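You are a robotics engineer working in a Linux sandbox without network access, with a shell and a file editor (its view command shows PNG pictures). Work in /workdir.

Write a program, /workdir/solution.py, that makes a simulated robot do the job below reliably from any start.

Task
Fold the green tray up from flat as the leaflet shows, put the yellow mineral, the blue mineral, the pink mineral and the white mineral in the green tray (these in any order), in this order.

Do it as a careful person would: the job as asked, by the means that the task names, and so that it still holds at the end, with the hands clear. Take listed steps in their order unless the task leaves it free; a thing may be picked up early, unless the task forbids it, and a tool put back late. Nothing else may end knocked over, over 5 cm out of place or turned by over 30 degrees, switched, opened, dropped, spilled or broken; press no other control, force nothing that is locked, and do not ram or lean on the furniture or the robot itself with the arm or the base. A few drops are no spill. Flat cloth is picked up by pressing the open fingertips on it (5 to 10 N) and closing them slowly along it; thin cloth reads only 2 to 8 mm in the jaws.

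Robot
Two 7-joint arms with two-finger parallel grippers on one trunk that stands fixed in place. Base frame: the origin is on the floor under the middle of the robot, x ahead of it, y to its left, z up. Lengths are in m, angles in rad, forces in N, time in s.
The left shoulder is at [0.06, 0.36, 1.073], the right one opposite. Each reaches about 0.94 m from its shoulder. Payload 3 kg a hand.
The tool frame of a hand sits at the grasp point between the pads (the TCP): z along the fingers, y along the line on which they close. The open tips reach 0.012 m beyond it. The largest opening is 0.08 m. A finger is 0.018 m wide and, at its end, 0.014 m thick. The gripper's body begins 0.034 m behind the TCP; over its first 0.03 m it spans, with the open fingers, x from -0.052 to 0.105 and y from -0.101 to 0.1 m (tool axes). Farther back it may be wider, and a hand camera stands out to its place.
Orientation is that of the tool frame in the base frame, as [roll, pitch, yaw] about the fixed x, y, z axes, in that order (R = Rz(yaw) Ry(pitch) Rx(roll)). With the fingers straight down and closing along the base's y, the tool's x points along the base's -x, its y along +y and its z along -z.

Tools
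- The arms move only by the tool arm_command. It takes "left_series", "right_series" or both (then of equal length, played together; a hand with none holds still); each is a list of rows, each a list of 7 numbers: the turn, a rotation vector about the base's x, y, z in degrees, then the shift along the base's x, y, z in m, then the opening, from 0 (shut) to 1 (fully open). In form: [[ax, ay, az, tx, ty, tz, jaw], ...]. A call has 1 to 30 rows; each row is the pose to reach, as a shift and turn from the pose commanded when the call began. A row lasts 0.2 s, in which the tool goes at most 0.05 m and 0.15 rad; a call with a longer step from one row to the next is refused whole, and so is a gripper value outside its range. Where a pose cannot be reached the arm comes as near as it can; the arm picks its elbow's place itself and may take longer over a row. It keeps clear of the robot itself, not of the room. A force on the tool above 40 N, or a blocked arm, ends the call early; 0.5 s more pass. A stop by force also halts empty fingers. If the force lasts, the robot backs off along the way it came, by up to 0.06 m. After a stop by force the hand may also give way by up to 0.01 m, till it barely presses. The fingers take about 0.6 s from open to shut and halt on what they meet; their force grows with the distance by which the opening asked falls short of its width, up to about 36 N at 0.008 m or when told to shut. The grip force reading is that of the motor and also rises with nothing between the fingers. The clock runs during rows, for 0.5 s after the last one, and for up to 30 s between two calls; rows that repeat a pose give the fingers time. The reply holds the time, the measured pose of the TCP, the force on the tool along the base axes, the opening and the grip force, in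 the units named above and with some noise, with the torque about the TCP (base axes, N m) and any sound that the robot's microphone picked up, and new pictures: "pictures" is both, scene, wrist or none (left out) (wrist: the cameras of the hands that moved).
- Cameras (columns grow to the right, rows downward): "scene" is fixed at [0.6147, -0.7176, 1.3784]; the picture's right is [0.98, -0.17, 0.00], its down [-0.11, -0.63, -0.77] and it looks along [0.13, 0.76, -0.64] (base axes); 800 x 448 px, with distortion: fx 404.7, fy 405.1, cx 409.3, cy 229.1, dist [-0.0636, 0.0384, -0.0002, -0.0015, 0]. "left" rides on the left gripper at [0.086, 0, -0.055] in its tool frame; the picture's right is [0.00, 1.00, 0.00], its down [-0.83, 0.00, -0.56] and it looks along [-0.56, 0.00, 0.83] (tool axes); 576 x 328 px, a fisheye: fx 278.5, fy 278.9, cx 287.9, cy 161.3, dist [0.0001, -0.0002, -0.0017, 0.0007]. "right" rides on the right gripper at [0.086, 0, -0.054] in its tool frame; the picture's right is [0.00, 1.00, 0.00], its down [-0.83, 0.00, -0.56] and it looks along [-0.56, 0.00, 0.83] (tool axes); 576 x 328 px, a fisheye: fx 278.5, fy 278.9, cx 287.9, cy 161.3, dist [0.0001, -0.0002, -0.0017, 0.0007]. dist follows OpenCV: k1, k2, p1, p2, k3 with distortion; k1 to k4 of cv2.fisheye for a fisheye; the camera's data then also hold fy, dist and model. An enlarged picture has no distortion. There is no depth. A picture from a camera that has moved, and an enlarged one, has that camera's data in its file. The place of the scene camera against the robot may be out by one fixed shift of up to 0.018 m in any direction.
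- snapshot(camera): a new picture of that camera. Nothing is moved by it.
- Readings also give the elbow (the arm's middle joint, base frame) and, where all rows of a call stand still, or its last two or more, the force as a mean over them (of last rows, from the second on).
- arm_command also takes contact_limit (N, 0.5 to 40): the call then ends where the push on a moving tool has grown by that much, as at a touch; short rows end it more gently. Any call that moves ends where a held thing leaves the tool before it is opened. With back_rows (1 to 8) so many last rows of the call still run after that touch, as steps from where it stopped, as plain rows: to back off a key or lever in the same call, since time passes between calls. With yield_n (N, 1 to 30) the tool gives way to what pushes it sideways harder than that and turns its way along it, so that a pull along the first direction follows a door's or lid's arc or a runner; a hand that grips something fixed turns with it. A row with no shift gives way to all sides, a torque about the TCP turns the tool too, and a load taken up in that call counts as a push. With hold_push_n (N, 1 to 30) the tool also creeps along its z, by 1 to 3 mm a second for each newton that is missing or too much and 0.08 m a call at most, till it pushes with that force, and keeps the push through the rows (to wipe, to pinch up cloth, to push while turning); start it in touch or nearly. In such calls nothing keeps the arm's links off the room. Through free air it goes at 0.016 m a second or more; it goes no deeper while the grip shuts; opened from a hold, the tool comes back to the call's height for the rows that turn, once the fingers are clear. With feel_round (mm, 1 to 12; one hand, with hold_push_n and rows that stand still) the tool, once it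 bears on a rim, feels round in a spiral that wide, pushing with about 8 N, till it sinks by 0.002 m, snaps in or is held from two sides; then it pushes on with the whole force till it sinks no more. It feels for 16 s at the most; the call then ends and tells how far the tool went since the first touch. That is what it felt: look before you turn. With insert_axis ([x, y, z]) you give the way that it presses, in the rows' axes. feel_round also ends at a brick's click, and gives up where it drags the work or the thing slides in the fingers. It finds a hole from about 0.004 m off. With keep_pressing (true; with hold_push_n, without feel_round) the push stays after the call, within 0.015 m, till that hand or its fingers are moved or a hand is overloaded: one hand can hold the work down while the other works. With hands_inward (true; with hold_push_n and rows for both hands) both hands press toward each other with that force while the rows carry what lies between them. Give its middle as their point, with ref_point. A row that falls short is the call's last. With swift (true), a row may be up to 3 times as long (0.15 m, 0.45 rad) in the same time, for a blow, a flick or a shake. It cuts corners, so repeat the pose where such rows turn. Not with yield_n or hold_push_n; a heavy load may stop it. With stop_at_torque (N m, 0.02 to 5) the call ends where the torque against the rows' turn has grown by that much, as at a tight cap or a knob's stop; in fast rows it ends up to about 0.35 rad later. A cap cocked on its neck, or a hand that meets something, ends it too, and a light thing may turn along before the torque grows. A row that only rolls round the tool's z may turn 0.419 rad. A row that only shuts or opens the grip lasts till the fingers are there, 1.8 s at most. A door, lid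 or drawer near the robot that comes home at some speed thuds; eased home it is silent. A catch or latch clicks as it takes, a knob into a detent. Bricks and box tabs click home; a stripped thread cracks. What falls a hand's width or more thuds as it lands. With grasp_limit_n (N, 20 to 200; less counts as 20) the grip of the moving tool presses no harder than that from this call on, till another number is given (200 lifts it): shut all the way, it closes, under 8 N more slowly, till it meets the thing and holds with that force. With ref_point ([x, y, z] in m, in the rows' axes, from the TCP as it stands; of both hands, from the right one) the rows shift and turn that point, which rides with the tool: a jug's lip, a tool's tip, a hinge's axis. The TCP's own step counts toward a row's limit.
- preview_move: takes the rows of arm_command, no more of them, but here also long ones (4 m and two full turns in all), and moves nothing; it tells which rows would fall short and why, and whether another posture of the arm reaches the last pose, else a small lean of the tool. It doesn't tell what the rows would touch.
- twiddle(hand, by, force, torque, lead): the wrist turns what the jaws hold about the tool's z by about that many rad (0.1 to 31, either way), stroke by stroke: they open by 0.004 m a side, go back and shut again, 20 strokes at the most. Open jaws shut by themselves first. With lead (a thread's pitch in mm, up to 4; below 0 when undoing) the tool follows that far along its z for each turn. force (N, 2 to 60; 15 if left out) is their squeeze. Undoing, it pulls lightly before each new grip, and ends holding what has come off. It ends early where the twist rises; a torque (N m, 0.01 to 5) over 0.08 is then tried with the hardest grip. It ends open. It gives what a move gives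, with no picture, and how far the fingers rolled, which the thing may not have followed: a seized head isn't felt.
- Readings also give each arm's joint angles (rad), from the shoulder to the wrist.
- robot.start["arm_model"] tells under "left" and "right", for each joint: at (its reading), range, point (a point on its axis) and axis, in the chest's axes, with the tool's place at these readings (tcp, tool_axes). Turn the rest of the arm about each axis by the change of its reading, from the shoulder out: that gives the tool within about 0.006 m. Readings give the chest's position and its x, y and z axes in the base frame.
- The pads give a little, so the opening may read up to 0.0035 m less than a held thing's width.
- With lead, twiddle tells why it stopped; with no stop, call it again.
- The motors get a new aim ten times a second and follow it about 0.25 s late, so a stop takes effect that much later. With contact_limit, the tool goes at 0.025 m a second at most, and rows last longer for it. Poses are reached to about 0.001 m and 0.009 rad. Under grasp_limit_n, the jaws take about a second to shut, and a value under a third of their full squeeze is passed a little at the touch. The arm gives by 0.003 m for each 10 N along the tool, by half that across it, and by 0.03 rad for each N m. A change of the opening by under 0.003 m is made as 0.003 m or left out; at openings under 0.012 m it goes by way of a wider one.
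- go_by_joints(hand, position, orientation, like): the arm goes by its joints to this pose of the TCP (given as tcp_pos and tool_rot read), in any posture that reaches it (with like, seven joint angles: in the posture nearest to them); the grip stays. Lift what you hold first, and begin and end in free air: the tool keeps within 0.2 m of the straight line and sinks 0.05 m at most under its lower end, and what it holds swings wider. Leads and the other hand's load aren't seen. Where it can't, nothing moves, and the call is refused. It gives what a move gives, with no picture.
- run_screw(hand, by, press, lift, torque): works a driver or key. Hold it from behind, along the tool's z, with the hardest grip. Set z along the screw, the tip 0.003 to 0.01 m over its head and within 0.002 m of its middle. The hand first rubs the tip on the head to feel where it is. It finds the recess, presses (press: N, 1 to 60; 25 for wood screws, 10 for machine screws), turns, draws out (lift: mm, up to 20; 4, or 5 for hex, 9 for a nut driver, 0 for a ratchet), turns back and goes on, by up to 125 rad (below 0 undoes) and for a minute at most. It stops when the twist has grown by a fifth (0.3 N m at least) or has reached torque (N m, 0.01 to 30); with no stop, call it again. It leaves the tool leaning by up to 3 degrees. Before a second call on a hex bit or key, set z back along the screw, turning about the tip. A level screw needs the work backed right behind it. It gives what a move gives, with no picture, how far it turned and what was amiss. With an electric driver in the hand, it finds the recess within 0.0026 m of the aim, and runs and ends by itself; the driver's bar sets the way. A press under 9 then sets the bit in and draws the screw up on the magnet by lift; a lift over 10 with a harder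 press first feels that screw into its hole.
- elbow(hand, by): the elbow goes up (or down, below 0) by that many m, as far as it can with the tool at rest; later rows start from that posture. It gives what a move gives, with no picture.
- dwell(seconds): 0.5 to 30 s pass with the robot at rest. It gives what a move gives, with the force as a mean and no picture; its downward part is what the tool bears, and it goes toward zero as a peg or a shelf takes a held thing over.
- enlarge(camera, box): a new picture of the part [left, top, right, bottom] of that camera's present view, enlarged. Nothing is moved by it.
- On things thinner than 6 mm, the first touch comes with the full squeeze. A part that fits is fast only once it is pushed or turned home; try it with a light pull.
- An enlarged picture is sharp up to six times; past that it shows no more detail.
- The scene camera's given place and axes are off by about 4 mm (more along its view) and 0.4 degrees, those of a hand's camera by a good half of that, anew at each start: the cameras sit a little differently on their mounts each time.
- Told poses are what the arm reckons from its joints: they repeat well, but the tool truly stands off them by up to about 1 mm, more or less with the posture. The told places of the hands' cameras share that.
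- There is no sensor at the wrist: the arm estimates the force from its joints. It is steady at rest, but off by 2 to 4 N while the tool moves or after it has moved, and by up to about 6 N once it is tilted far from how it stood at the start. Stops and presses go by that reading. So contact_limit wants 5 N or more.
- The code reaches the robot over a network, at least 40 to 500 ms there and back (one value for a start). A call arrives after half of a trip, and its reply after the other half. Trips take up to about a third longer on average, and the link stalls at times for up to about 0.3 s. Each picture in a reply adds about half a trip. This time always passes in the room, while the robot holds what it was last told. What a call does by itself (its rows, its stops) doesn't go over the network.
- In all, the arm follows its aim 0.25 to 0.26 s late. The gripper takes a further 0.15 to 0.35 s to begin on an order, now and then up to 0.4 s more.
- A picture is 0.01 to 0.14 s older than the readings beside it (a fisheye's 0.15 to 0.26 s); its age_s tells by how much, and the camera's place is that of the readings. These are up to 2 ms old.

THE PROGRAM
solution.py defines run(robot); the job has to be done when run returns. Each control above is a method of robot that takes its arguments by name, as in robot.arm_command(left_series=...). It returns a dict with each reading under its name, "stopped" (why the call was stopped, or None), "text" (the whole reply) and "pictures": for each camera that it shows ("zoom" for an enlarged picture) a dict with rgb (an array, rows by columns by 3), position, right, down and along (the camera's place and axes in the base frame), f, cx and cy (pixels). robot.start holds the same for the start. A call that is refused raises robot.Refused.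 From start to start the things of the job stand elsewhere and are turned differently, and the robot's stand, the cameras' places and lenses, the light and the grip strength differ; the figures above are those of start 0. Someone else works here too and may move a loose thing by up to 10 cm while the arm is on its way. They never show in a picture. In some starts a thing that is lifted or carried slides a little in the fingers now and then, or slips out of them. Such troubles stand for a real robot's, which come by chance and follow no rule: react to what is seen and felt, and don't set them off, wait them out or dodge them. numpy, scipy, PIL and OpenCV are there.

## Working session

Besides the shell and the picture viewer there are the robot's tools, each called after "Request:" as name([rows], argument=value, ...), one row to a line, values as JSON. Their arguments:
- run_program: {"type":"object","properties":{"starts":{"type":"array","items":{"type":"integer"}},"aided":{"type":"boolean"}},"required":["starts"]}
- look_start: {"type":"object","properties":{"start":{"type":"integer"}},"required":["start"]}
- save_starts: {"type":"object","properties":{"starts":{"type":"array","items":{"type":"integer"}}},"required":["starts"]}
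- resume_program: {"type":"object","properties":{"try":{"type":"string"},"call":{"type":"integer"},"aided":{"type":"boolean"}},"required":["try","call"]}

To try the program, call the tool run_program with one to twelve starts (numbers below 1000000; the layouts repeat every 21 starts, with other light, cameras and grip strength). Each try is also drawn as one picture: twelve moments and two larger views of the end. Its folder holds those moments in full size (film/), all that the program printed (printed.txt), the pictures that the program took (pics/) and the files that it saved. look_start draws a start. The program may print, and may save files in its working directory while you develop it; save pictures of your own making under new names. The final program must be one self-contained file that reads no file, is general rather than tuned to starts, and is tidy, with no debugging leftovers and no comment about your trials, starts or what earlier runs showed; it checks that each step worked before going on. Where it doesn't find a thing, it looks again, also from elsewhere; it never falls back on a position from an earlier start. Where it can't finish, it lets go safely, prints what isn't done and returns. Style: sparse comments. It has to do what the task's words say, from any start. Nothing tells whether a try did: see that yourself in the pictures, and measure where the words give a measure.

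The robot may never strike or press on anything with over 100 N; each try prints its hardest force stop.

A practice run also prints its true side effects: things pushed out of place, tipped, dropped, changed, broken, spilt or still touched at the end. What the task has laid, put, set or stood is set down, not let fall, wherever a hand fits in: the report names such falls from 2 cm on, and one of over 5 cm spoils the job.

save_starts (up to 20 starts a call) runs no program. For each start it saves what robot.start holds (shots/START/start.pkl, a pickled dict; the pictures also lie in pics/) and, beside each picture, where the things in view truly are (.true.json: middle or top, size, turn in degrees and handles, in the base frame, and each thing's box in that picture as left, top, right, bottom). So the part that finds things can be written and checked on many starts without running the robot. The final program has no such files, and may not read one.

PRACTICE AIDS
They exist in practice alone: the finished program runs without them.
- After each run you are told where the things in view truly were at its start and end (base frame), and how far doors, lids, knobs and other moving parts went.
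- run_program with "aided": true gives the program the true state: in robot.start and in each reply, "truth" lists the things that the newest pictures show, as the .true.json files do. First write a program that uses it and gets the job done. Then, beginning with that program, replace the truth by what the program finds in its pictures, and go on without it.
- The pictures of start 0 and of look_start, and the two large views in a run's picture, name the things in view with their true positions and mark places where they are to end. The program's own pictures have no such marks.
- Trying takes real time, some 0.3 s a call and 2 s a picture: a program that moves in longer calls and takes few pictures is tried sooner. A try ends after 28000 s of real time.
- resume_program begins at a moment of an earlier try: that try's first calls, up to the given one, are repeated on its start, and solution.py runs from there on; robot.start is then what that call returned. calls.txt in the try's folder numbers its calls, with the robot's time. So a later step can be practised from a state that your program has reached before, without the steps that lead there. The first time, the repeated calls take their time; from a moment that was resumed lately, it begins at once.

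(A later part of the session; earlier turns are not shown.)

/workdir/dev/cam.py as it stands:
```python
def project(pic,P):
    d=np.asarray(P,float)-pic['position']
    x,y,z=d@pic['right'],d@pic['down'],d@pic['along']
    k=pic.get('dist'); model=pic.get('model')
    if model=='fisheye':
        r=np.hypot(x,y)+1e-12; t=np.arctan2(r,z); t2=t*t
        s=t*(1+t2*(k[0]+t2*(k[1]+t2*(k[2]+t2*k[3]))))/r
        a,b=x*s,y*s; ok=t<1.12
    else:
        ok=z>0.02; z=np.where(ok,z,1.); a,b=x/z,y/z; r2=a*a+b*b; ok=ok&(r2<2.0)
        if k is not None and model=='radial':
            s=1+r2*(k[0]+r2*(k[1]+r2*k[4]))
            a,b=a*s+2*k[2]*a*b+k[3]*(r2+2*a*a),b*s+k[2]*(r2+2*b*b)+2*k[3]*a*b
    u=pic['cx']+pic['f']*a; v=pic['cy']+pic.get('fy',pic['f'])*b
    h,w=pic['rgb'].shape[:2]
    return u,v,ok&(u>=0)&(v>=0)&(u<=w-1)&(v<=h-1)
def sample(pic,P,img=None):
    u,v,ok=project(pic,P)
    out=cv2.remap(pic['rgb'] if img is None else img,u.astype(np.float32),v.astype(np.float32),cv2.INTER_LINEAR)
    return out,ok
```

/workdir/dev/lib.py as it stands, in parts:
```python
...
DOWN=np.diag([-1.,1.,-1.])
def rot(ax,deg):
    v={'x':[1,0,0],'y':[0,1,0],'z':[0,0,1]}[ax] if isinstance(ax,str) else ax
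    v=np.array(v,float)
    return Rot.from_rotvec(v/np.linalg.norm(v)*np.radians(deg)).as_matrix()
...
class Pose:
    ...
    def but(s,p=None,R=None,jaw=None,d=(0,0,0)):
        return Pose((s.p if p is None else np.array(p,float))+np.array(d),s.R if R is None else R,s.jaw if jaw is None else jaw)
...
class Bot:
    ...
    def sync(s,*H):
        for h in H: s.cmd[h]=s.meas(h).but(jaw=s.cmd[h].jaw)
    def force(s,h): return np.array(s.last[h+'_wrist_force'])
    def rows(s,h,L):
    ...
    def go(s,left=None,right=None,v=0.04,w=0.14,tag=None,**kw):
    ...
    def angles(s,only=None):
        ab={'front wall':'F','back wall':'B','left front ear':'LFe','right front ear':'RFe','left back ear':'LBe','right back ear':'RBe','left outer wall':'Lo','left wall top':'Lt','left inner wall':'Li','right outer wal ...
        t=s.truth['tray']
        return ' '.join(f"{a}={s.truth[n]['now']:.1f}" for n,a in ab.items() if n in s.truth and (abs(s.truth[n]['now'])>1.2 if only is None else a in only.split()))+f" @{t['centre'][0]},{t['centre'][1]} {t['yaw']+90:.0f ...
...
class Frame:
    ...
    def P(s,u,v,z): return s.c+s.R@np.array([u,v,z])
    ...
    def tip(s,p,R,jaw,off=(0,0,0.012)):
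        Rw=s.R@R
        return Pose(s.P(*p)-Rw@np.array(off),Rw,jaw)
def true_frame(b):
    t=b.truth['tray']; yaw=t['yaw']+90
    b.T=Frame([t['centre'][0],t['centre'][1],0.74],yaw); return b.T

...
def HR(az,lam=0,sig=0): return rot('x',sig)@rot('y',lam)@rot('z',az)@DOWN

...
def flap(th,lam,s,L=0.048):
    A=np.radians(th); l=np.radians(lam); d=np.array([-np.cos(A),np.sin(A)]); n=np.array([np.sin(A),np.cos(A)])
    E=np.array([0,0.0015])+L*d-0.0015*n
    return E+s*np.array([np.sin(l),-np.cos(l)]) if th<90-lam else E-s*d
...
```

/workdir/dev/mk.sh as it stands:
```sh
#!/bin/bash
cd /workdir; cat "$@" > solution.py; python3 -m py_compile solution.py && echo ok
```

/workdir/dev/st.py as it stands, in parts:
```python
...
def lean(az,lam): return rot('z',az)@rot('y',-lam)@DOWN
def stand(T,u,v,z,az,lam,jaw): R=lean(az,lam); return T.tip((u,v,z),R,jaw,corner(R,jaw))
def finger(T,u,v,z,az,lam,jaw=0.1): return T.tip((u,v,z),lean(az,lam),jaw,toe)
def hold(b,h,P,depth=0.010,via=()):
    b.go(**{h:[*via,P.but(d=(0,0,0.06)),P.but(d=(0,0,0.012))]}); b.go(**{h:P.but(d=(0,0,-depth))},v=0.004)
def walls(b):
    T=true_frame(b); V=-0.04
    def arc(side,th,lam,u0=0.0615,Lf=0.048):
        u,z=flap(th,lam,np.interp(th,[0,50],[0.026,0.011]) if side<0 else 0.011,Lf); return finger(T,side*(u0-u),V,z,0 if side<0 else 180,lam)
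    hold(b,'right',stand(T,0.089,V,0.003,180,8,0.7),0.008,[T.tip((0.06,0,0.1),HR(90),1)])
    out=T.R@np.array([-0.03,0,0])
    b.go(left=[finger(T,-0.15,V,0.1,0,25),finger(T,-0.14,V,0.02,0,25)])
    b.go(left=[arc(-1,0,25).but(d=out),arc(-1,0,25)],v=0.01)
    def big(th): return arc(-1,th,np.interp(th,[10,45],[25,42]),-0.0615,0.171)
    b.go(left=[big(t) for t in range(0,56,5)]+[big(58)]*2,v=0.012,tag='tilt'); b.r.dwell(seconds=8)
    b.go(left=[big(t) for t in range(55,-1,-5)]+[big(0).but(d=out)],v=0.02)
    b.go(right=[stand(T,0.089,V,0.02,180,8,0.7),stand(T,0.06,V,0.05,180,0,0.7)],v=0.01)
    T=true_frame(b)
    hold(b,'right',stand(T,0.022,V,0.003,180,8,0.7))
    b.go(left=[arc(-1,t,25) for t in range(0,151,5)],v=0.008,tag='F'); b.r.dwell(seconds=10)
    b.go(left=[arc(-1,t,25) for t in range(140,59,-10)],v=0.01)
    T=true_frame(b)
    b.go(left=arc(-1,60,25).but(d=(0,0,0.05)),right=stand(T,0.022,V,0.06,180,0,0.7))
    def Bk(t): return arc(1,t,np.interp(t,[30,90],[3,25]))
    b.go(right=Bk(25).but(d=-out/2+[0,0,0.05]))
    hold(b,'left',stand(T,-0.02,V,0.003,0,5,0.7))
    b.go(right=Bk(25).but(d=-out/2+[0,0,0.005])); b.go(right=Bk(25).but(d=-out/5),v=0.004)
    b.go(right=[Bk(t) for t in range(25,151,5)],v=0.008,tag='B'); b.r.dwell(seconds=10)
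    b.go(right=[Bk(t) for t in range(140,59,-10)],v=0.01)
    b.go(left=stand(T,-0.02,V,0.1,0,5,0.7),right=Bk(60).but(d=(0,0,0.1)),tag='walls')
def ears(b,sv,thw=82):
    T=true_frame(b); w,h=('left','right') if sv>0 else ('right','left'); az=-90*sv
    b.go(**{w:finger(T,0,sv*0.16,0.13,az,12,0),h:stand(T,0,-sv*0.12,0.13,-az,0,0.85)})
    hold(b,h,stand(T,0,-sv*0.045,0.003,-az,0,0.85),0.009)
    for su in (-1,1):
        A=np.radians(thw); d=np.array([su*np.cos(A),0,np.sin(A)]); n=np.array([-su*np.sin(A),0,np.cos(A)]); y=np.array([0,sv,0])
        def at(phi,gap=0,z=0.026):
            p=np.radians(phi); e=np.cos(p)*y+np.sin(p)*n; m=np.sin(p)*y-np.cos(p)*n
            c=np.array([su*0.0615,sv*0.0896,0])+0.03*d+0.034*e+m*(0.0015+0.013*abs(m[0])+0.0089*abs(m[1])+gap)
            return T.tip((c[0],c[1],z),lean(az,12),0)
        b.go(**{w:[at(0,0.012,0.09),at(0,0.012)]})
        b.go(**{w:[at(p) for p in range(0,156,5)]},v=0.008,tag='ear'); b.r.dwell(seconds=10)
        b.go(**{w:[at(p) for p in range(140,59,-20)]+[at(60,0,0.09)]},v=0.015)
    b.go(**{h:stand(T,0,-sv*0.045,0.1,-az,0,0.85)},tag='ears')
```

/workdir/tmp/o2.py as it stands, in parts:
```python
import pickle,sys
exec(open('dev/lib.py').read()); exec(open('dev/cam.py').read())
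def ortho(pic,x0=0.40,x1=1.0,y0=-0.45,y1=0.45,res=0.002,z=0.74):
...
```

View /workdir/tmp/m1.png

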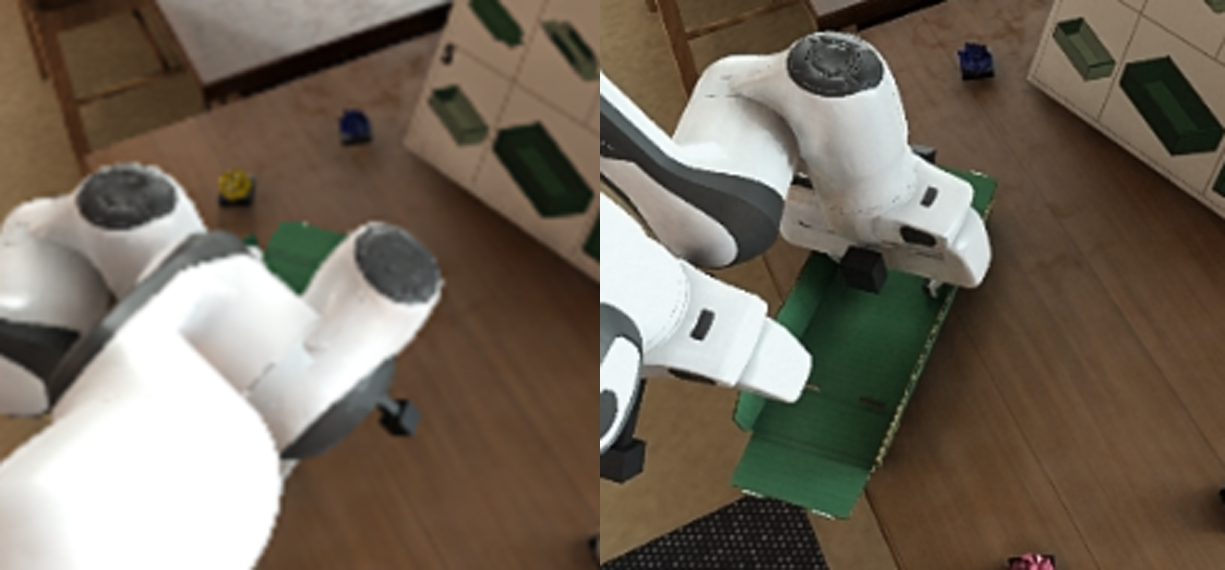

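```bash
cd /workdir; cat > tmp/p1.py <<'E'
exec(open('dev/lib.py').read()); exec(open('dev/cam.py').read()); exec(open('dev/st.py').read())
j=json.load(open('runs/028_start16/pics/075_scene.json')); print(j)
pic={k:(np.array(v) if isinstance(v,list) else v) for k,v in j.items()}; pic['rgb']=cv2.imread('runs/028_start16/pics/075_scene.png')
T=Frame([0.586,-0.016,0.74],-45); P=stand(T,0,0.045,0.003,-90,0,0.85)
im=cv2.resize(pic['rgb'],None,fx=5,fy=5,interpolation=cv2.INTER_CUBIC)
for n,o in dict(tcp=(0,0,0),cam=(0.086,0,-0.055),mx=(-0.052,0,-0.05),mcam=(-0.086,0,-0.055),y=(0,0.1,-0.034)).items():
    u,v,ok=project(pic,P.p+P.R@np.array(o)+[-0.011,0,0]); c=(int(u*5+2),int(v*5+2)); cv2.circle(im,c,4,(0,0,255),-1); cv2.putText(im,n,c,0,0.6,(0,0,255),2)
cv2.imwrite('tmp/m1.png',im[850:1550,1250:1950])
E
python3 tmp/p1.py
```

```text
{'position': [0.5136, -0.5535, 1.566], 'right': [0.8761, -0.4821, 0.0], 'down': [-0.3851, -0.6998, -0.6016], 'along': [0.29, 0.5271, -0.7988], 'f': 400.4, 'cx': 409.3, 'cy': 229.1, 'fy': 400.8, 'dist': [-0.0636, 0.0384, -0.0002, -0.0015, 0], 'model': 'radial', 'age_s': 0.036}
```

View /workdir/tmp/m1.png

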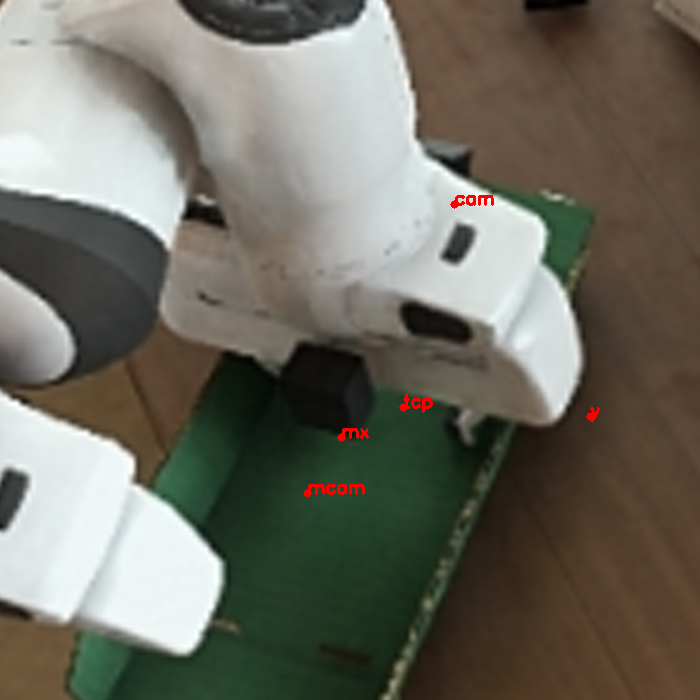

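```bash
cd /workdir; python3 - <<'E'
s=open('dev/st.py').read()
a=s.index("def walls(b)"); e=s.index("def ears(")
s=s[:a]+'''def walls(b):
    T=true_frame(b); V=-0.04; VH=-0.005
    def arc(side,th,lam,u0=0.0615,Lf=0.048,pre=0):
        u,z=flap(th,lam,np.interp(th,[0,50,120],[0.026 if side<0 else 0.011,0.011,0.009]),Lf); A=np.radians(th)
        return finger(T,side*(u0-u-pre*np.sin(A)),V,z+pre*np.cos(A)*(th>90),0 if side<0 else 180,lam)
    def over(side,t): return arc(side,t,25 if side<0 else np.interp(t,[30,90],[3,25]),pre=np.interp(t,[30,60,136],[0,0.003,0.009]))
    hold(b,'right',stand(T,0.089,V,0.003,180,8,0.7),0.008,[T.tip((0.06,0,0.1),HR(90),1)])
    out=T.R@np.array([-0.03,0,0])
    b.go(left=[finger(T,-0.15,V,0.1,0,25),finger(T,-0.14,V,0.02,0,25)])
    b.go(left=[arc(-1,0,25).but(d=out),arc(-1,0,25)],v=0.01)
    def big(th): return arc(-1,th,np.interp(th,[10,45],[25,42]),-0.0615,0.171)
    b.go(left=[big(t) for t in range(0,56,5)]+[big(58)]*2,v=0.012); b.r.dwell(seconds=8)
    b.go(left=[big(t) for t in range(55,-1,-5)]+[big(0).but(d=out)],v=0.02)
    b.go(right=[stand(T,0.089,V,0.02,180,8,0.7),stand(T,0.06,V,0.05,180,0,0.7)],v=0.01)
    T=true_frame(b)
    hold(b,'right',stand(T,0.015,VH,0.003,180,5,0.7),0.009)
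    b.go(left=[over(-1,t) for t in [*range(0,71,5),60,45,30,20]],v=0.008)
    b.go(right=[stand(T,0.015,VH,0.015,180,5,0.7),stand(T,0.035,VH,0.015,180,8,0.7)],v=0.01); b.go(right=stand(T,0.035,VH,-0.007,180,8,0.7),v=0.004)
    b.go(left=[over(-1,t) for t in range(21,137,5)]+[over(-1,136)]*2,v=0.008,tag='F'); b.r.dwell(seconds=10)
    b.go(left=[arc(-1,t,25) for t in range(130,59,-10)],v=0.01)
    T=true_frame(b)
    b.go(left=arc(-1,60,25).but(d=(0,0,0.05)),right=stand(T,0.035,VH,0.06,180,0,0.7))
    b.go(right=over(1,25).but(d=-out/2+[0,0,0.05]))
    hold(b,'left',stand(T,-0.03,VH,0.003,0,5,0.7))
    b.go(right=over(1,25).but(d=-out/2+[0,0,0.005])); b.go(right=over(1,25).but(d=-out/5),v=0.004)
    b.go(right=[over(1,t) for t in range(26,137,5)]+[over(1,136)]*2,v=0.008,tag='B'); b.r.dwell(seconds=10)
    b.go(right=[arc(1,t,25) for t in range(130,59,-10)],v=0.01)
    b.go(left=stand(T,-0.03,VH,0.1,0,5,0.7),right=arc(1,60,25).but(d=(0,0,0.1)),tag='walls')
def pinch_pose(T,v,az,thw,jaw,r=0.038):
    A=np.radians(thw); return T.tip((-0.0615-r*np.cos(A),v,0.0015+r*np.sin(A)),rot('y',thw-90)@lean(az,0),jaw,(0,0,0))
def pinch(b,h,T,v,az,thw):
    b.go(**{h:[pinch_pose(T,v,az,thw,0.4,0.11),pinch_pose(T,v,az,thw,0.4,0.07)]}); b.go(**{h:pinch_pose(T,v,az,thw,0.4)},v=0.012)
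    b.go(**{h:[pinch_pose(T,v,az,thw,0)]*3},tag='pinch')
def unpinch(b,h,T,v,az,thw):
    b.go(**{h:[pinch_pose(T,v,az,thw,0.4)]*3+[pinch_pose(T,v,az,thw,0.4,0.11)]},v=0.02)
def move(b,G,thw=81):
    T=true_frame(b); up=(0,0,0.012)
    b.go(right=Pose((0.58,-0.3,0.92),rot('z',90)@DOWN,0))
    pinch(b,'left',T,0,-90,thw)
    b.go(left=[pinch_pose(T,0,-90,thw,0).but(d=up),pinch_pose(G,0,-90,thw,0).but(d=up)],v=0.012,w=0.08,tag='carried')
    b.go(left=pinch_pose(G,0,-90,thw,0),v=0.005); unpinch(b,'left',G,0,-90,thw); print(b.angles())
def crease(b,sv,thw=81):
    T=true_frame(b); w,h=('left','right') if sv>0 else ('right','left'); az=-90*sv; lift=np.array([0,0,0.035])
    def at(th,dz=0,dv=0):
        u,z=flap(th,20,0.016,np.interp(th,[0,30],[0.102,0.1])); return finger(T,0,sv*(0.093-u+dv),z+dz,az,20,0)
    b.go(**{w:at(0,0.13,0.025),h:pinch_pose(T,-sv*0.02,-az,thw,0.4,0.13)})
    pinch(b,h,T,-sv*0.02,-az,thw); P=b.cmd[h]
    b.go(**{h:P.but(d=lift),w:at(0,0.06,0.025)},v=0.015,tag='lifted')
    b.go(**{w:[at(0,0.035,0.02),at(0,0.035)]},v=0.01)
    S=np.linspace(0,1,8)[1:]
    b.go(**{h:[P.but(d=lift*(1-s)-[0,0,0.002*s]) for s in S],w:[at(30*s,0.035*(1-s)) for s in S]},v=0.01,tag='down')
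    b.go(**{w:[at(t) for t in range(35,76,5)]},v=0.01,tag='crease'); b.r.dwell(seconds=5)
    b.go(**{w:[at(t) for t in range(65,14,-10)]+[at(15,0.01,0.02),at(15,0.1,0.02)]},v=0.02)
    unpinch(b,h,T,-sv*0.02,-az,thw); print(b.angles())
def roll(b,sv):
    T=true_frame(b); w,h=('left','right') if sv>0 else ('right','left')
    def fork(v,z,lam,g): return T.tip((0,sv*v,z),rot('x',-sv*lam)@DOWN,g/0.08,(0,-sv*g/2,0.012))
    def dirv(a): return np.array([np.cos(np.radians(a)),np.sin(np.radians(a))])
    def at(al,ga,lam,g,r=0.031):
        be=(ga-al)/2; p=np.array([0.093,0.0015])+0.048*dirv(al)+0.006*dirv(al+be)+r*dirv(ga)+0.0015*dirv(ga-90)
        if ga<180-lam: p=p+0.012*dirv(-lam)*np.clip((180-lam-ga)/30,0,1)
        return fork(p[0],p[1],lam,g)
    b.go(**{w:fork(0.205,0.13,5,0.04),h:stand(T,0,-sv*0.08,0.13,90*sv,0,0.85)})
    hold(b,h,stand(T,0,-sv*0.055,0.003,90*sv,0,0.85),0.006)
    b.go(**{w:fork(0.205,0.035,5,0.04)})
    path=[(25,40,5),(45,65,5),(65,92,10),(80,115,20),(88,135,25),(91,155,25),(91,175,25),(91,190,22)]
    for k,(al,ga,lam) in enumerate(path):
        b.go(**{w:at(al,ga,lam,0.04)},v=0.008,tag=f'{al},{ga}' if k>2 else None)
    b.go(**{h:[stand(T,0,-sv*0.055,0.06,90*sv,0,0.85),stand(T,0,-sv*0.15,0.13,90*sv,0,0.85)]},v=0.02)
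    for z,lam,g in ((0.036,12,0.036),(0.026,3,0.032),(0.022,0,0.025),(0.02,0,0.018),(0.02,0,0.012),(0.02,0,0.0)):
        gg=max(g,0.008)
        b.go(**{w:[fork(0.0945-gg*np.cos(np.radians(lam)),z,lam,gg).but(jaw=g/0.08)]*3},v=0.005,tag=f'g{g}')
    b.go(**{w:[b.cmd[w].but(jaw=0.4)]*3+[b.cmd[w].but(jaw=0.4,d=(0,0,0.08))]},tag='open',pictures='wrist')
'''+s[e:]
open('dev/st.py','w').write(s)
s=open('dev/lib.py').read()
s=s.replace("    def force(s,h)","    def free(s):\n        s.go(left=s.cmd['left'].but(d=(0,0,0.01)),right=s.cmd['right'].but(d=(0,0,0.01))); s.sync('left','right')\n    def force(s,h)")
open('dev/lib.py','w').write(s)
E
cat > dev/e1.py <<'E'
def job(robot,b):
    walls(b); move(b,Frame([0.62,-0.04,0.74],0)); ears(b,-1); ears(b,1)
    T=true_frame(b)
    b.go(left=finger(T,0,0.2,0.2,-90,12,1),right=finger(T,0,-0.2,0.2,90,12,1),pictures='both')
    crease(b,1); roll(b,1)
E
sh dev/mk.sh dev/lib.py dev/st.py dev/e1.py
```

```text
ok
```

Request:
resume_program(try="028_start16", call=28, aided=true)

```text
start 16: the program ran to its end; ended at 320 s after 91 calls; force stops 0; side effects: sp tray left side is still touched; sp tray left inner is still touched; picture: runs/029_start16/film.png
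truly, at the start (base frame, m): green tray middle [0.737, -0.031, 0.741], turned -95.0 degrees; yellow mineral middle [0.653, 0.224, 0.758], turned -118.0 degrees; green tray inside top [0.741, -0.031, 0.743], turned -95.0 degrees; blue mineral middle [0.816, 0.25, 0.759], turned -109.0 degrees; pink mineral middle [0.602, -0.316, 0.759], turned -114.0 degrees; white mineral middle [0.791, -0.348, 0.759], turned -101.0 degrees; green tray right front ear middle [0.642, -0.14, 0.741], turned to 0.0 degrees (shut 90.0, open 0.0); green tray left inner wall middle [0.752, 0.141, 0.741], turned to 0.0 degrees (shut 90.0, open 0.0); green tray left front ear middle [0.663, 0.093, 0.741], turned to 0.0 degrees (shut 90.0, open 0.0); green tray left wall top middle [0.749, 0.114, 0.741], turned to 0.0 degrees (shut 90.0, open 0.0); green tray left outer wall middle [0.747, 0.086, 0.741], turned to 0.0 degrees (shut 90.0, open 0.0); green tray right inner wall middle [0.722, -0.202, 0.741], turned to 0.0 degrees (shut 90.0, open 0.0); green tray right wall top middle [0.724, -0.175, 0.741], turned to 0.0 degrees (shut 90.0, open 0.0); green tray right outer wall middle [0.726, -0.148, 0.741], turned to 0.0 degrees (shut 90.0, open 0.0); green tray front wall middle [0.651, -0.023, 0.741], turned to 0.0 degrees (shut 90.0, open 0.0); green tray left back ear middle [0.831, 0.079, 0.741], turned to 0.0 degrees (shut 90.0, open 0.0)
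truly, at the end (base frame, m): green tray middle [0.623, -0.039, 0.742], turned -90.0 degrees; yellow mineral middle [0.653, 0.224, 0.758], turned -118.0 degrees; green tray inside top [0.627, -0.039, 0.743], turned -90.0 degrees; blue mineral middle [0.816, 0.25, 0.759], turned -109.0 degrees; pink mineral middle [0.602, -0.316, 0.759], turned -114.0 degrees; white mineral middle [0.791, -0.348, 0.759], turned -101.0 degrees; green tray left inner wall middle [0.623, 0.042, 0.768], turned to 85.9 degrees (shut 90.0, open 0.0); green tray left outer wall middle [0.623, 0.055, 0.766], turned to 88.4 degrees (shut 90.0, open 0.0); green tray left wall top middle [0.623, 0.052, 0.79], turned to 78.6 degrees (shut 90.0, open 0.0); green tray left front ear middle [0.586, 0.051, 0.767], turned to 89.3 degrees (shut 90.0, open 0.0); green tray left back ear middle [0.659, 0.051, 0.767], turned to 89.3 degrees (shut 90.0, open 0.0); green tray front wall middle [0.559, -0.039, 0.766], turned to 84.2 degrees (shut 90.0, open 0.0); green tray back wall middle [0.686, -0.039, 0.766], turned to 85.1 degrees (shut 90.0, open 0.0); green tray right back ear middle [0.659, -0.129, 0.766], turned to 90.1 degrees (shut 90.0, open 0.0); green tray right front ear middle [0.585, -0.126, 0.767], turned to 97.9 degrees (shut 90.0, open 0.0); green tray right wall top middle [0.622, -0.184, 0.742], turned to -0.0 degrees (shut 90.0, open 0.0)
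truly, parts that move: green tray right front ear turns from 90 (shut) to 0 (open) degrees: 0 at the start, -14.3 to 164.4 on the way, 97.9 at the end; green tray left inner wall turns from 90 (shut) to 0 (open) degrees: 0 at the start, 0 to 99.2 on the way, 85.9 at the end; green tray left front ear turns from 90 (shut) to 0 (open) degrees: 0 at the start, -14.3 to 162.6 on the way, 89.3 at the end; green tray left wall top turns from 90 (shut) to 0 (open) degrees: 0 at the start, 0 to 94.7 on the way, 78.6 at the end; green tray left outer wall turns from 90 (shut) to 0 (open) degrees: 0 at the start, 0 to 92.2 on the way, 88.4 at the end; green tray right inner wall turns from 90 (shut) to 0 (open) degrees: 0 at the start, 0 to 0 on the way, -0 at the end; green tray right wall top turns from 90 (shut) to 0 (open) degrees: 0 at the start, 0 to 0 on the way, -0 at the end; green tray right outer wall turns from 90 (shut) to 0 (open) degrees: 0 at the start, 0 to 1.8 on the way, 0.1 at the end
F=84.1 B=78.8 RFe=98.3 LBe=-7.4 RBe=90.5 @0.62,-0.039 0 t0
[ear] t=224.2 L e=-1.2,0.5,-0.1 F=-0,1,-1 g=0.0 | F=84.8 B=78.8 LFe=162.6 RFe=98.3 RBe=90.5 @0.622,-0.038 0 t0
[ear] t=247.9 L e=-1.7,0.7,0.2 F=-3,-0,0 g=0.0 | F=84.7 B=84.8 LFe=96.7 RFe=98.3 LBe=154.9 RBe=90.5 @0.622,-0.038 0 t0
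[ears] t=263.6 R e=0.3,0.2,0.6 F=1,-0,-1 g=67.8 | F=84.3 B=84.8 LFe=96.7 RFe=98.3 LBe=92.4 RBe=90.5 @0.622,-0.038 0 t0
[pinch] t=272.0 R e=-0.3,-0.1,0.4 F=0,2,-1 g=2.7 | F=81.1 B=84.7 LFe=96.7 RFe=98.3 LBe=92.4 RBe=90.4 @0.622,-0.039 0 t0
[lifted] t=273.7 L e=-0.8,0.1,-0.6 F=-2,-1,-1 g=0.0 R e=-0.3,0.6,1.3 F=1,1,-3 g=2.7 | F=72.2 B=84.7 LFe=96.7 RFe=98.3 LBe=92.4 RBe=90.4 @0.621,-0.038 0 t9
[down] t=277.6 L e=-0.3,2.5,0.8 F=-1,6,-2 g=0.0 R e=-0.4,-1.6,2.1 F=-2,-6,6 g=2.7 | F=81.4 B=84.7 LFe=96.7 RFe=98.2 LBe=92.4 RBe=90.4 Lo=12.6 Lt=14.3 Li=13.2 @0.622,-0.041 -1 t0
[crease] t=280.1 L e=-1.5,0.5,-0.2 F=-2,2,-1 g=0.0 | F=81.1 B=84.7 LFe=96.7 RFe=98.2 LBe=92.4 RBe=90.4 Lo=64.7 Lt=16.4 Li=6.7 @0.622,-0.039 -1 t0
F=80.9 B=84.7 LFe=96.7 RFe=98.2 LBe=92.4 RBe=90.4 Lo=35.1 Lt=8.4 Li=1.4 @0.622,-0.038 0 t0
[80,115] t=305.6 L e=-1.1,0.3,0.0 F=-2,2,0 g=40.1 | F=80.9 B=84.7 LFe=96.7 RFe=98.2 LBe=92.4 RBe=90.4 Lo=88.7 Lt=13.2 Li=4.5 @0.622,-0.038 0 t0
[88,135] t=306.9 L e=-0.9,1.8,-0.7 F=-2,4,1 g=39.8 | F=80.8 B=84.3 LFe=102.2 RFe=98.2 LBe=112.5 RBe=90.4 Lo=92.1 Lt=28.4 Li=12.1 @0.622,-0.038 0 t0
[91,155] t=308.2 L e=-1.2,1.1,0.3 F=-0,4,1 g=39.9 | F=80.8 B=84.3 LFe=102.7 RFe=98.2 LBe=114.2 RBe=90.4 Lo=92.2 Lt=48.3 Li=11.6 @0.622,-0.038 0 t0
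[91,175] t=309.4 L e=-1.2,0.4,1.4 F=-2,1,4 g=40.5 | F=80.8 B=84.3 LFe=101.0 RFe=98.2 LBe=112.6 RBe=90.4 Lo=91.9 Lt=64.7 Li=11.5 @0.622,-0.038 0 t0
[91,190] t=310.3 L e=-0.6,0.3,2.9 F=-2,-1,5 g=40.6 | F=81.5 B=84.2 LFe=99.9 RFe=98.2 LBe=107.3 RBe=90.4 Lo=91.6 Lt=75.5 Li=12.3 @0.622,-0.038 0 t0
[g0.036] t=314.6 L e=-0.5,0.0,2.2 F=-2,-1,6 g=35.7 | F=82.4 B=84.4 LFe=97.7 RFe=98.2 LBe=100.9 RBe=90.4 Lo=91.3 Lt=69.7 Li=48.1 @0.622,-0.039 0 t0
[g0.032] t=316.1 L e=-1.5,0.4,0.9 F=-1,-0,4 g=32.0 | F=84.5 B=84.5 LFe=92.6 RFe=98.2 LBe=92.6 RBe=90.3 Lo=89.8 Lt=89.6 Li=46.4 @0.622,-0.039 0 t0
[g0.025] t=317.9 L e=-1.0,-0.2,0.6 F=-1,-0,3 g=25.3 | F=85.3 B=85.3 LFe=89.8 RFe=98.1 LBe=89.8 RBe=90.3 Lo=88.4 Lt=94.7 Li=56.1 @0.623,-0.04 0 t0
[ABORT g0.018] t=319.9 L e=0.0,0.0,0.0 F=-1,1,0 g=13.3 STOP:stopped in row 3 (left hand): the held thing left the tool; the commanded p | F=84.3 B=85.2 LFe=90.1 RFe=98.0 LBe=90.0 RBe=90.2 Lo=90.2 Lt=72.0 Li=99.2 @0.622,-0.04 0 t0
```

```bash
cd /workdir; ls; ls runs | tail -5; wc -l dev/*.py; cat dev/lib.py
```

```text
__pycache__
dev
pics
runs
shots
solution.py
start0
tmp
025_start16
026_start16
027_start16
028_start16
029_start16
   20 dev/cam.py
    5 dev/e1.py
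   26 dev/kin.py
  127 dev/lib.py
   93 dev/st.py
  271 total
import numpy as np, cv2, json
from scipy.spatial.transform import Rotation as Rot
np.set_printoptions(precision=4,suppress=True,linewidth=200)
DOWN=np.diag([-1.,1.,-1.])
def rot(ax,deg):
    v={'x':[1,0,0],'y':[0,1,0],'z':[0,0,1]}[ax] if isinstance(ax,str) else ax
    v=np.array(v,float)
    return Rot.from_rotvec(v/np.linalg.norm(v)*np.radians(deg)).as_matrix()
class Abort(Exception): pass
class Pose:
    def __init__(s,p,R,jaw): s.p=np.array(p,float); s.R=np.array(R,float); s.jaw=float(jaw)
    def but(s,p=None,R=None,jaw=None,d=(0,0,0)):
        return Pose((s.p if p is None else np.array(p,float))+np.array(d),s.R if R is None else R,s.jaw if jaw is None else jaw)
def between(a,b,t):
    rv=Rot.from_matrix(b.R@a.R.T).as_rotvec()
    return Pose(a.p+(b.p-a.p)*t,Rot.from_rotvec(rv*t).as_matrix()@a.R,a.jaw+(b.jaw-a.jaw)*t)
def steps(a,b,v,w):
    return max(1,int(np.ceil(max(np.linalg.norm(b.p-a.p)/v,np.linalg.norm(Rot.from_matrix(b.R@a.R.T).as_rotvec())/w)-1e-6)))
class Bot:
    def __init__(s,robot):
        s.soft=False; s.r=robot; s.last=robot.start; s.cmd={}
        for h in ('left','right'): s.cmd[h]=s.meas(h)
        s.truth={}
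        s.upd(robot.start)
    def upd(s,r):
        if r.get('truth'): s.truth={k:v for k,v in s.truth.items() if 'now' not in v}
        for t in r.get('truth') or []: s.truth[t['name'].replace('green tray','').strip() or 'tray']=t
    def meas(s,h):
        r=s.last
        return Pose(r[h+'_tcp_pos'],Rot.from_euler('xyz',r[h+'_tool_rot']).as_matrix(),np.clip(r[h+'_finger_gap']/0.08,0,1))
    def sync(s,*H):
        for h in H: s.cmd[h]=s.meas(h).but(jaw=s.cmd[h].jaw)
    def free(s):
        s.go(left=s.cmd['left'].but(d=(0,0,0.01)),right=s.cmd['right'].but(d=(0,0,0.01))); s.sync('left','right')
    def force(s,h): return np.array(s.last[h+'_wrist_force'])
    def rows(s,h,L):
        c=s.cmd[h]
        return [[*map(float,np.degrees(Rot.from_matrix(q.R@c.R.T).as_rotvec())),*map(float,q.p-c.p),float(np.clip(q.jaw,0,1))] for q in L]
    def plan(s,W,v,w):
        n=len(next(iter(W.values()))); cur={h:s.cmd[h] for h in W}; out={h:[] for h in W}
        for i in range(n):
            k=max(steps(cur[h],W[h][i],v,w) for h in W)
            for h in W:
                out[h]+=[between(cur[h],W[h][i],(j+1)/k) for j in range(k)]; cur[h]=W[h][i]
        return out
    def go(s,left=None,right=None,v=0.04,w=0.14,tag=None,**kw):
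        W={h:(x if isinstance(x,list) else [x]) for h,x in (('left',left),('right',right)) if x is not None}
        out=s.plan(W,v,w); n=len(next(iter(out.values())))
        for i in range(0,n,30):
            k=dict(kw)
            if i+30<n: k.pop('pictures',None)
            r=s.r.arm_command(**{h+'_series':s.rows(h,out[h][i:i+30]) for h in W},**k)
            s.last=r; s.upd(r)
            for h in W:
                s.cmd[h]=out[h][i:i+30][-1]
                if r['stopped'] or 'hold_push_n' in kw or 'yield_n' in kw: s.cmd[h]=s.meas(h).but(jaw=s.cmd[h].jaw)
            if 'out of reach' in r['text'] or (r['stopped'] and 'contact_limit' not in kw):
                s.report('ABORT '+str(tag),W)
                if not s.soft or r['stopped']: raise Abort()
                for h in W: s.cmd[h]=s.meas(h).but(jaw=s.cmd[h].jaw)
                return r
            if r['stopped']: break
        if tag: s.report(tag,W)
        return r
    def preview(s,left=None,right=None):
        W={h:(x if isinstance(x,list) else [x]) for h,x in (('left',left),('right',right)) if x is not None}
        r=s.r.preview_move(**{h+'_series':s.rows(h,W[h]) for h in W}); return r['text']
    def report(s,tag,W=('left','right')):
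        r=s.last; o=f"[{tag}] t={r['time']:.1f}"
        for h in W:
            m=s.meas(h); c=s.cmd[h]
            Q=s.T.R.T if hasattr(s,'T') else np.eye(3)
            o+=f" {h[0].upper()} e={'%.1f,%.1f,%.1f'%tuple(Q@(m.p-c.p)*1000)} F={'%.0f,%.0f,%.0f'%tuple(Q@s.force(h))} g={r[h+'_finger_gap']*1000:.1f}"
        if r['stopped']: o+=' STOP:'+str(r['stopped'])[:75]
        keys=[l for l in r['text'].split('\n') if not l.startswith(('time','left_','right_','chest','left joints','right joints','stopped'))]
        if keys: o+=' | '+' / '.join(keys).replace('hand out of reach, approached as far as the arm can','')[:200]
        print(o,'|',s.angles())
    def angles(s,only=None):
        ab={'front wall':'F','back wall':'B','left front ear':'LFe','right front ear':'RFe','left back ear':'LBe','right back ear':'RBe','left outer wall':'Lo','left wall top':'Lt','left inner wall':'Li','right outer wall':'Ro','right wall top':'Rt','right inner wall':'Ri'}
        t=s.truth['tray']
        return ' '.join(f"{a}={s.truth[n]['now']:.1f}" for n,a in ab.items() if n in s.truth and (abs(s.truth[n]['now'])>1.2 if only is None else a in only.split()))+f" @{t['centre'][0]},{t['centre'][1]} {t['yaw']+90:.0f} t{t['tilt']}"
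    def zoom(s,c,half=0.15,cam='scene'):
        if not hasattr(s,'scene'): s.scene=(s.r.start.get('pictures') or {}).get('scene') or s.r.snapshot(camera='scene')['pictures']['scene']
        p=s.scene
        d=np.array(c)-p['position']; z=d@p['along']
        x=p['cx']+p['f']*(d@p['right'])/z; y=p['cy']+p['f']*(d@p['down'])/z; hh=p['f']*half/z
        r=s.r.enlarge(camera=cam,box=[int(max(0,x-hh*1.78)),int(max(0,y-hh)),int(min(800,x+hh*1.78)),int(min(448,y+hh))]); s.upd(r); return r
class Frame:
    def __init__(s,c,yaw): s.c=np.array(c,float); s.yaw=yaw; s.R=rot('z',yaw)
    def P(s,u,v,z): return s.c+s.R@np.array([u,v,z])
    def inv(s,p): return s.R.T@(np.array(p)-s.c)
    def tip(s,p,R,jaw,off=(0,0,0.012)):
        Rw=s.R@R
        return Pose(s.P(*p)-Rw@np.array(off),Rw,jaw)
def true_frame(b):
    t=b.truth['tray']; yaw=t['yaw']+90
    b.T=Frame([t['centre'][0],t['centre'][1],0.74],yaw); return b.T

def run(robot):
    b=Bot(robot)
    try: job(robot,b)
    except Abort: robot.snapshot(camera='scene')
def corner(R,jaw,d=(0,0,-1),t=0.014):
    k=R.T@np.array(d,float); s=np.where(abs(k)<0.02,0,np.sign(k))
    return np.array([0.0089*s[0],(0.04*jaw+t)*s[1],0.012])
def HR(az,lam=0,sig=0): return rot('x',sig)@rot('y',lam)@rot('z',az)@DOWN

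EDGE=0.511
toe=(-0.009,0,0.012)
def flap(th,lam,s,L=0.048):
    A=np.radians(th); l=np.radians(lam); d=np.array([-np.cos(A),np.sin(A)]); n=np.array([np.sin(A),np.cos(A)])
    E=np.array([0,0.0015])+L*d-0.0015*n
    return E+s*np.array([np.sin(l),-np.cos(l)]) if th<90-lam else E-s*d
def drag(b,G,h='right'):
    for k in range(10):
        T=true_frame(b); d=G.c-T.c; e=G.yaw-T.yaw
        if np.linalg.norm(d)<0.006 and abs(e)<4: break
        f=min(1,0.06/np.linalg.norm(d)); d=d*f; e=np.clip(e,-20,20)
        G1=Frame(T.c+d,T.yaw+e)
        p=np.clip(-T.R.T@d*0.5,-0.03,0.03); p[2]=0
        while np.hypot(*(T.P(*p)-[0.06,-0.36 if h=='right' else 0.36,0])[:2])>0.76: p[0]-=0.005
        a=T.P(*p); m=(G1.P(*p)-a)*1.55
        R0=rot('z',T.yaw)@DOWN
        A=Pose(a+[0,0,0.012],R0,0.7); B=Pose(A.p+m,rot('z',e*1.7)@R0,0.7)
        b.go(**{h:A.but(d=(0,0,0.012))}); b.go(**{h:A.but(d=(0,0,-0.001))},v=0.005)
        b.go(**{h:[B.but(d=(0,0,-0.001)),B.but(d=(0,0,0.02))]},v=0.012,w=0.1)
    return true_frame(b)
```

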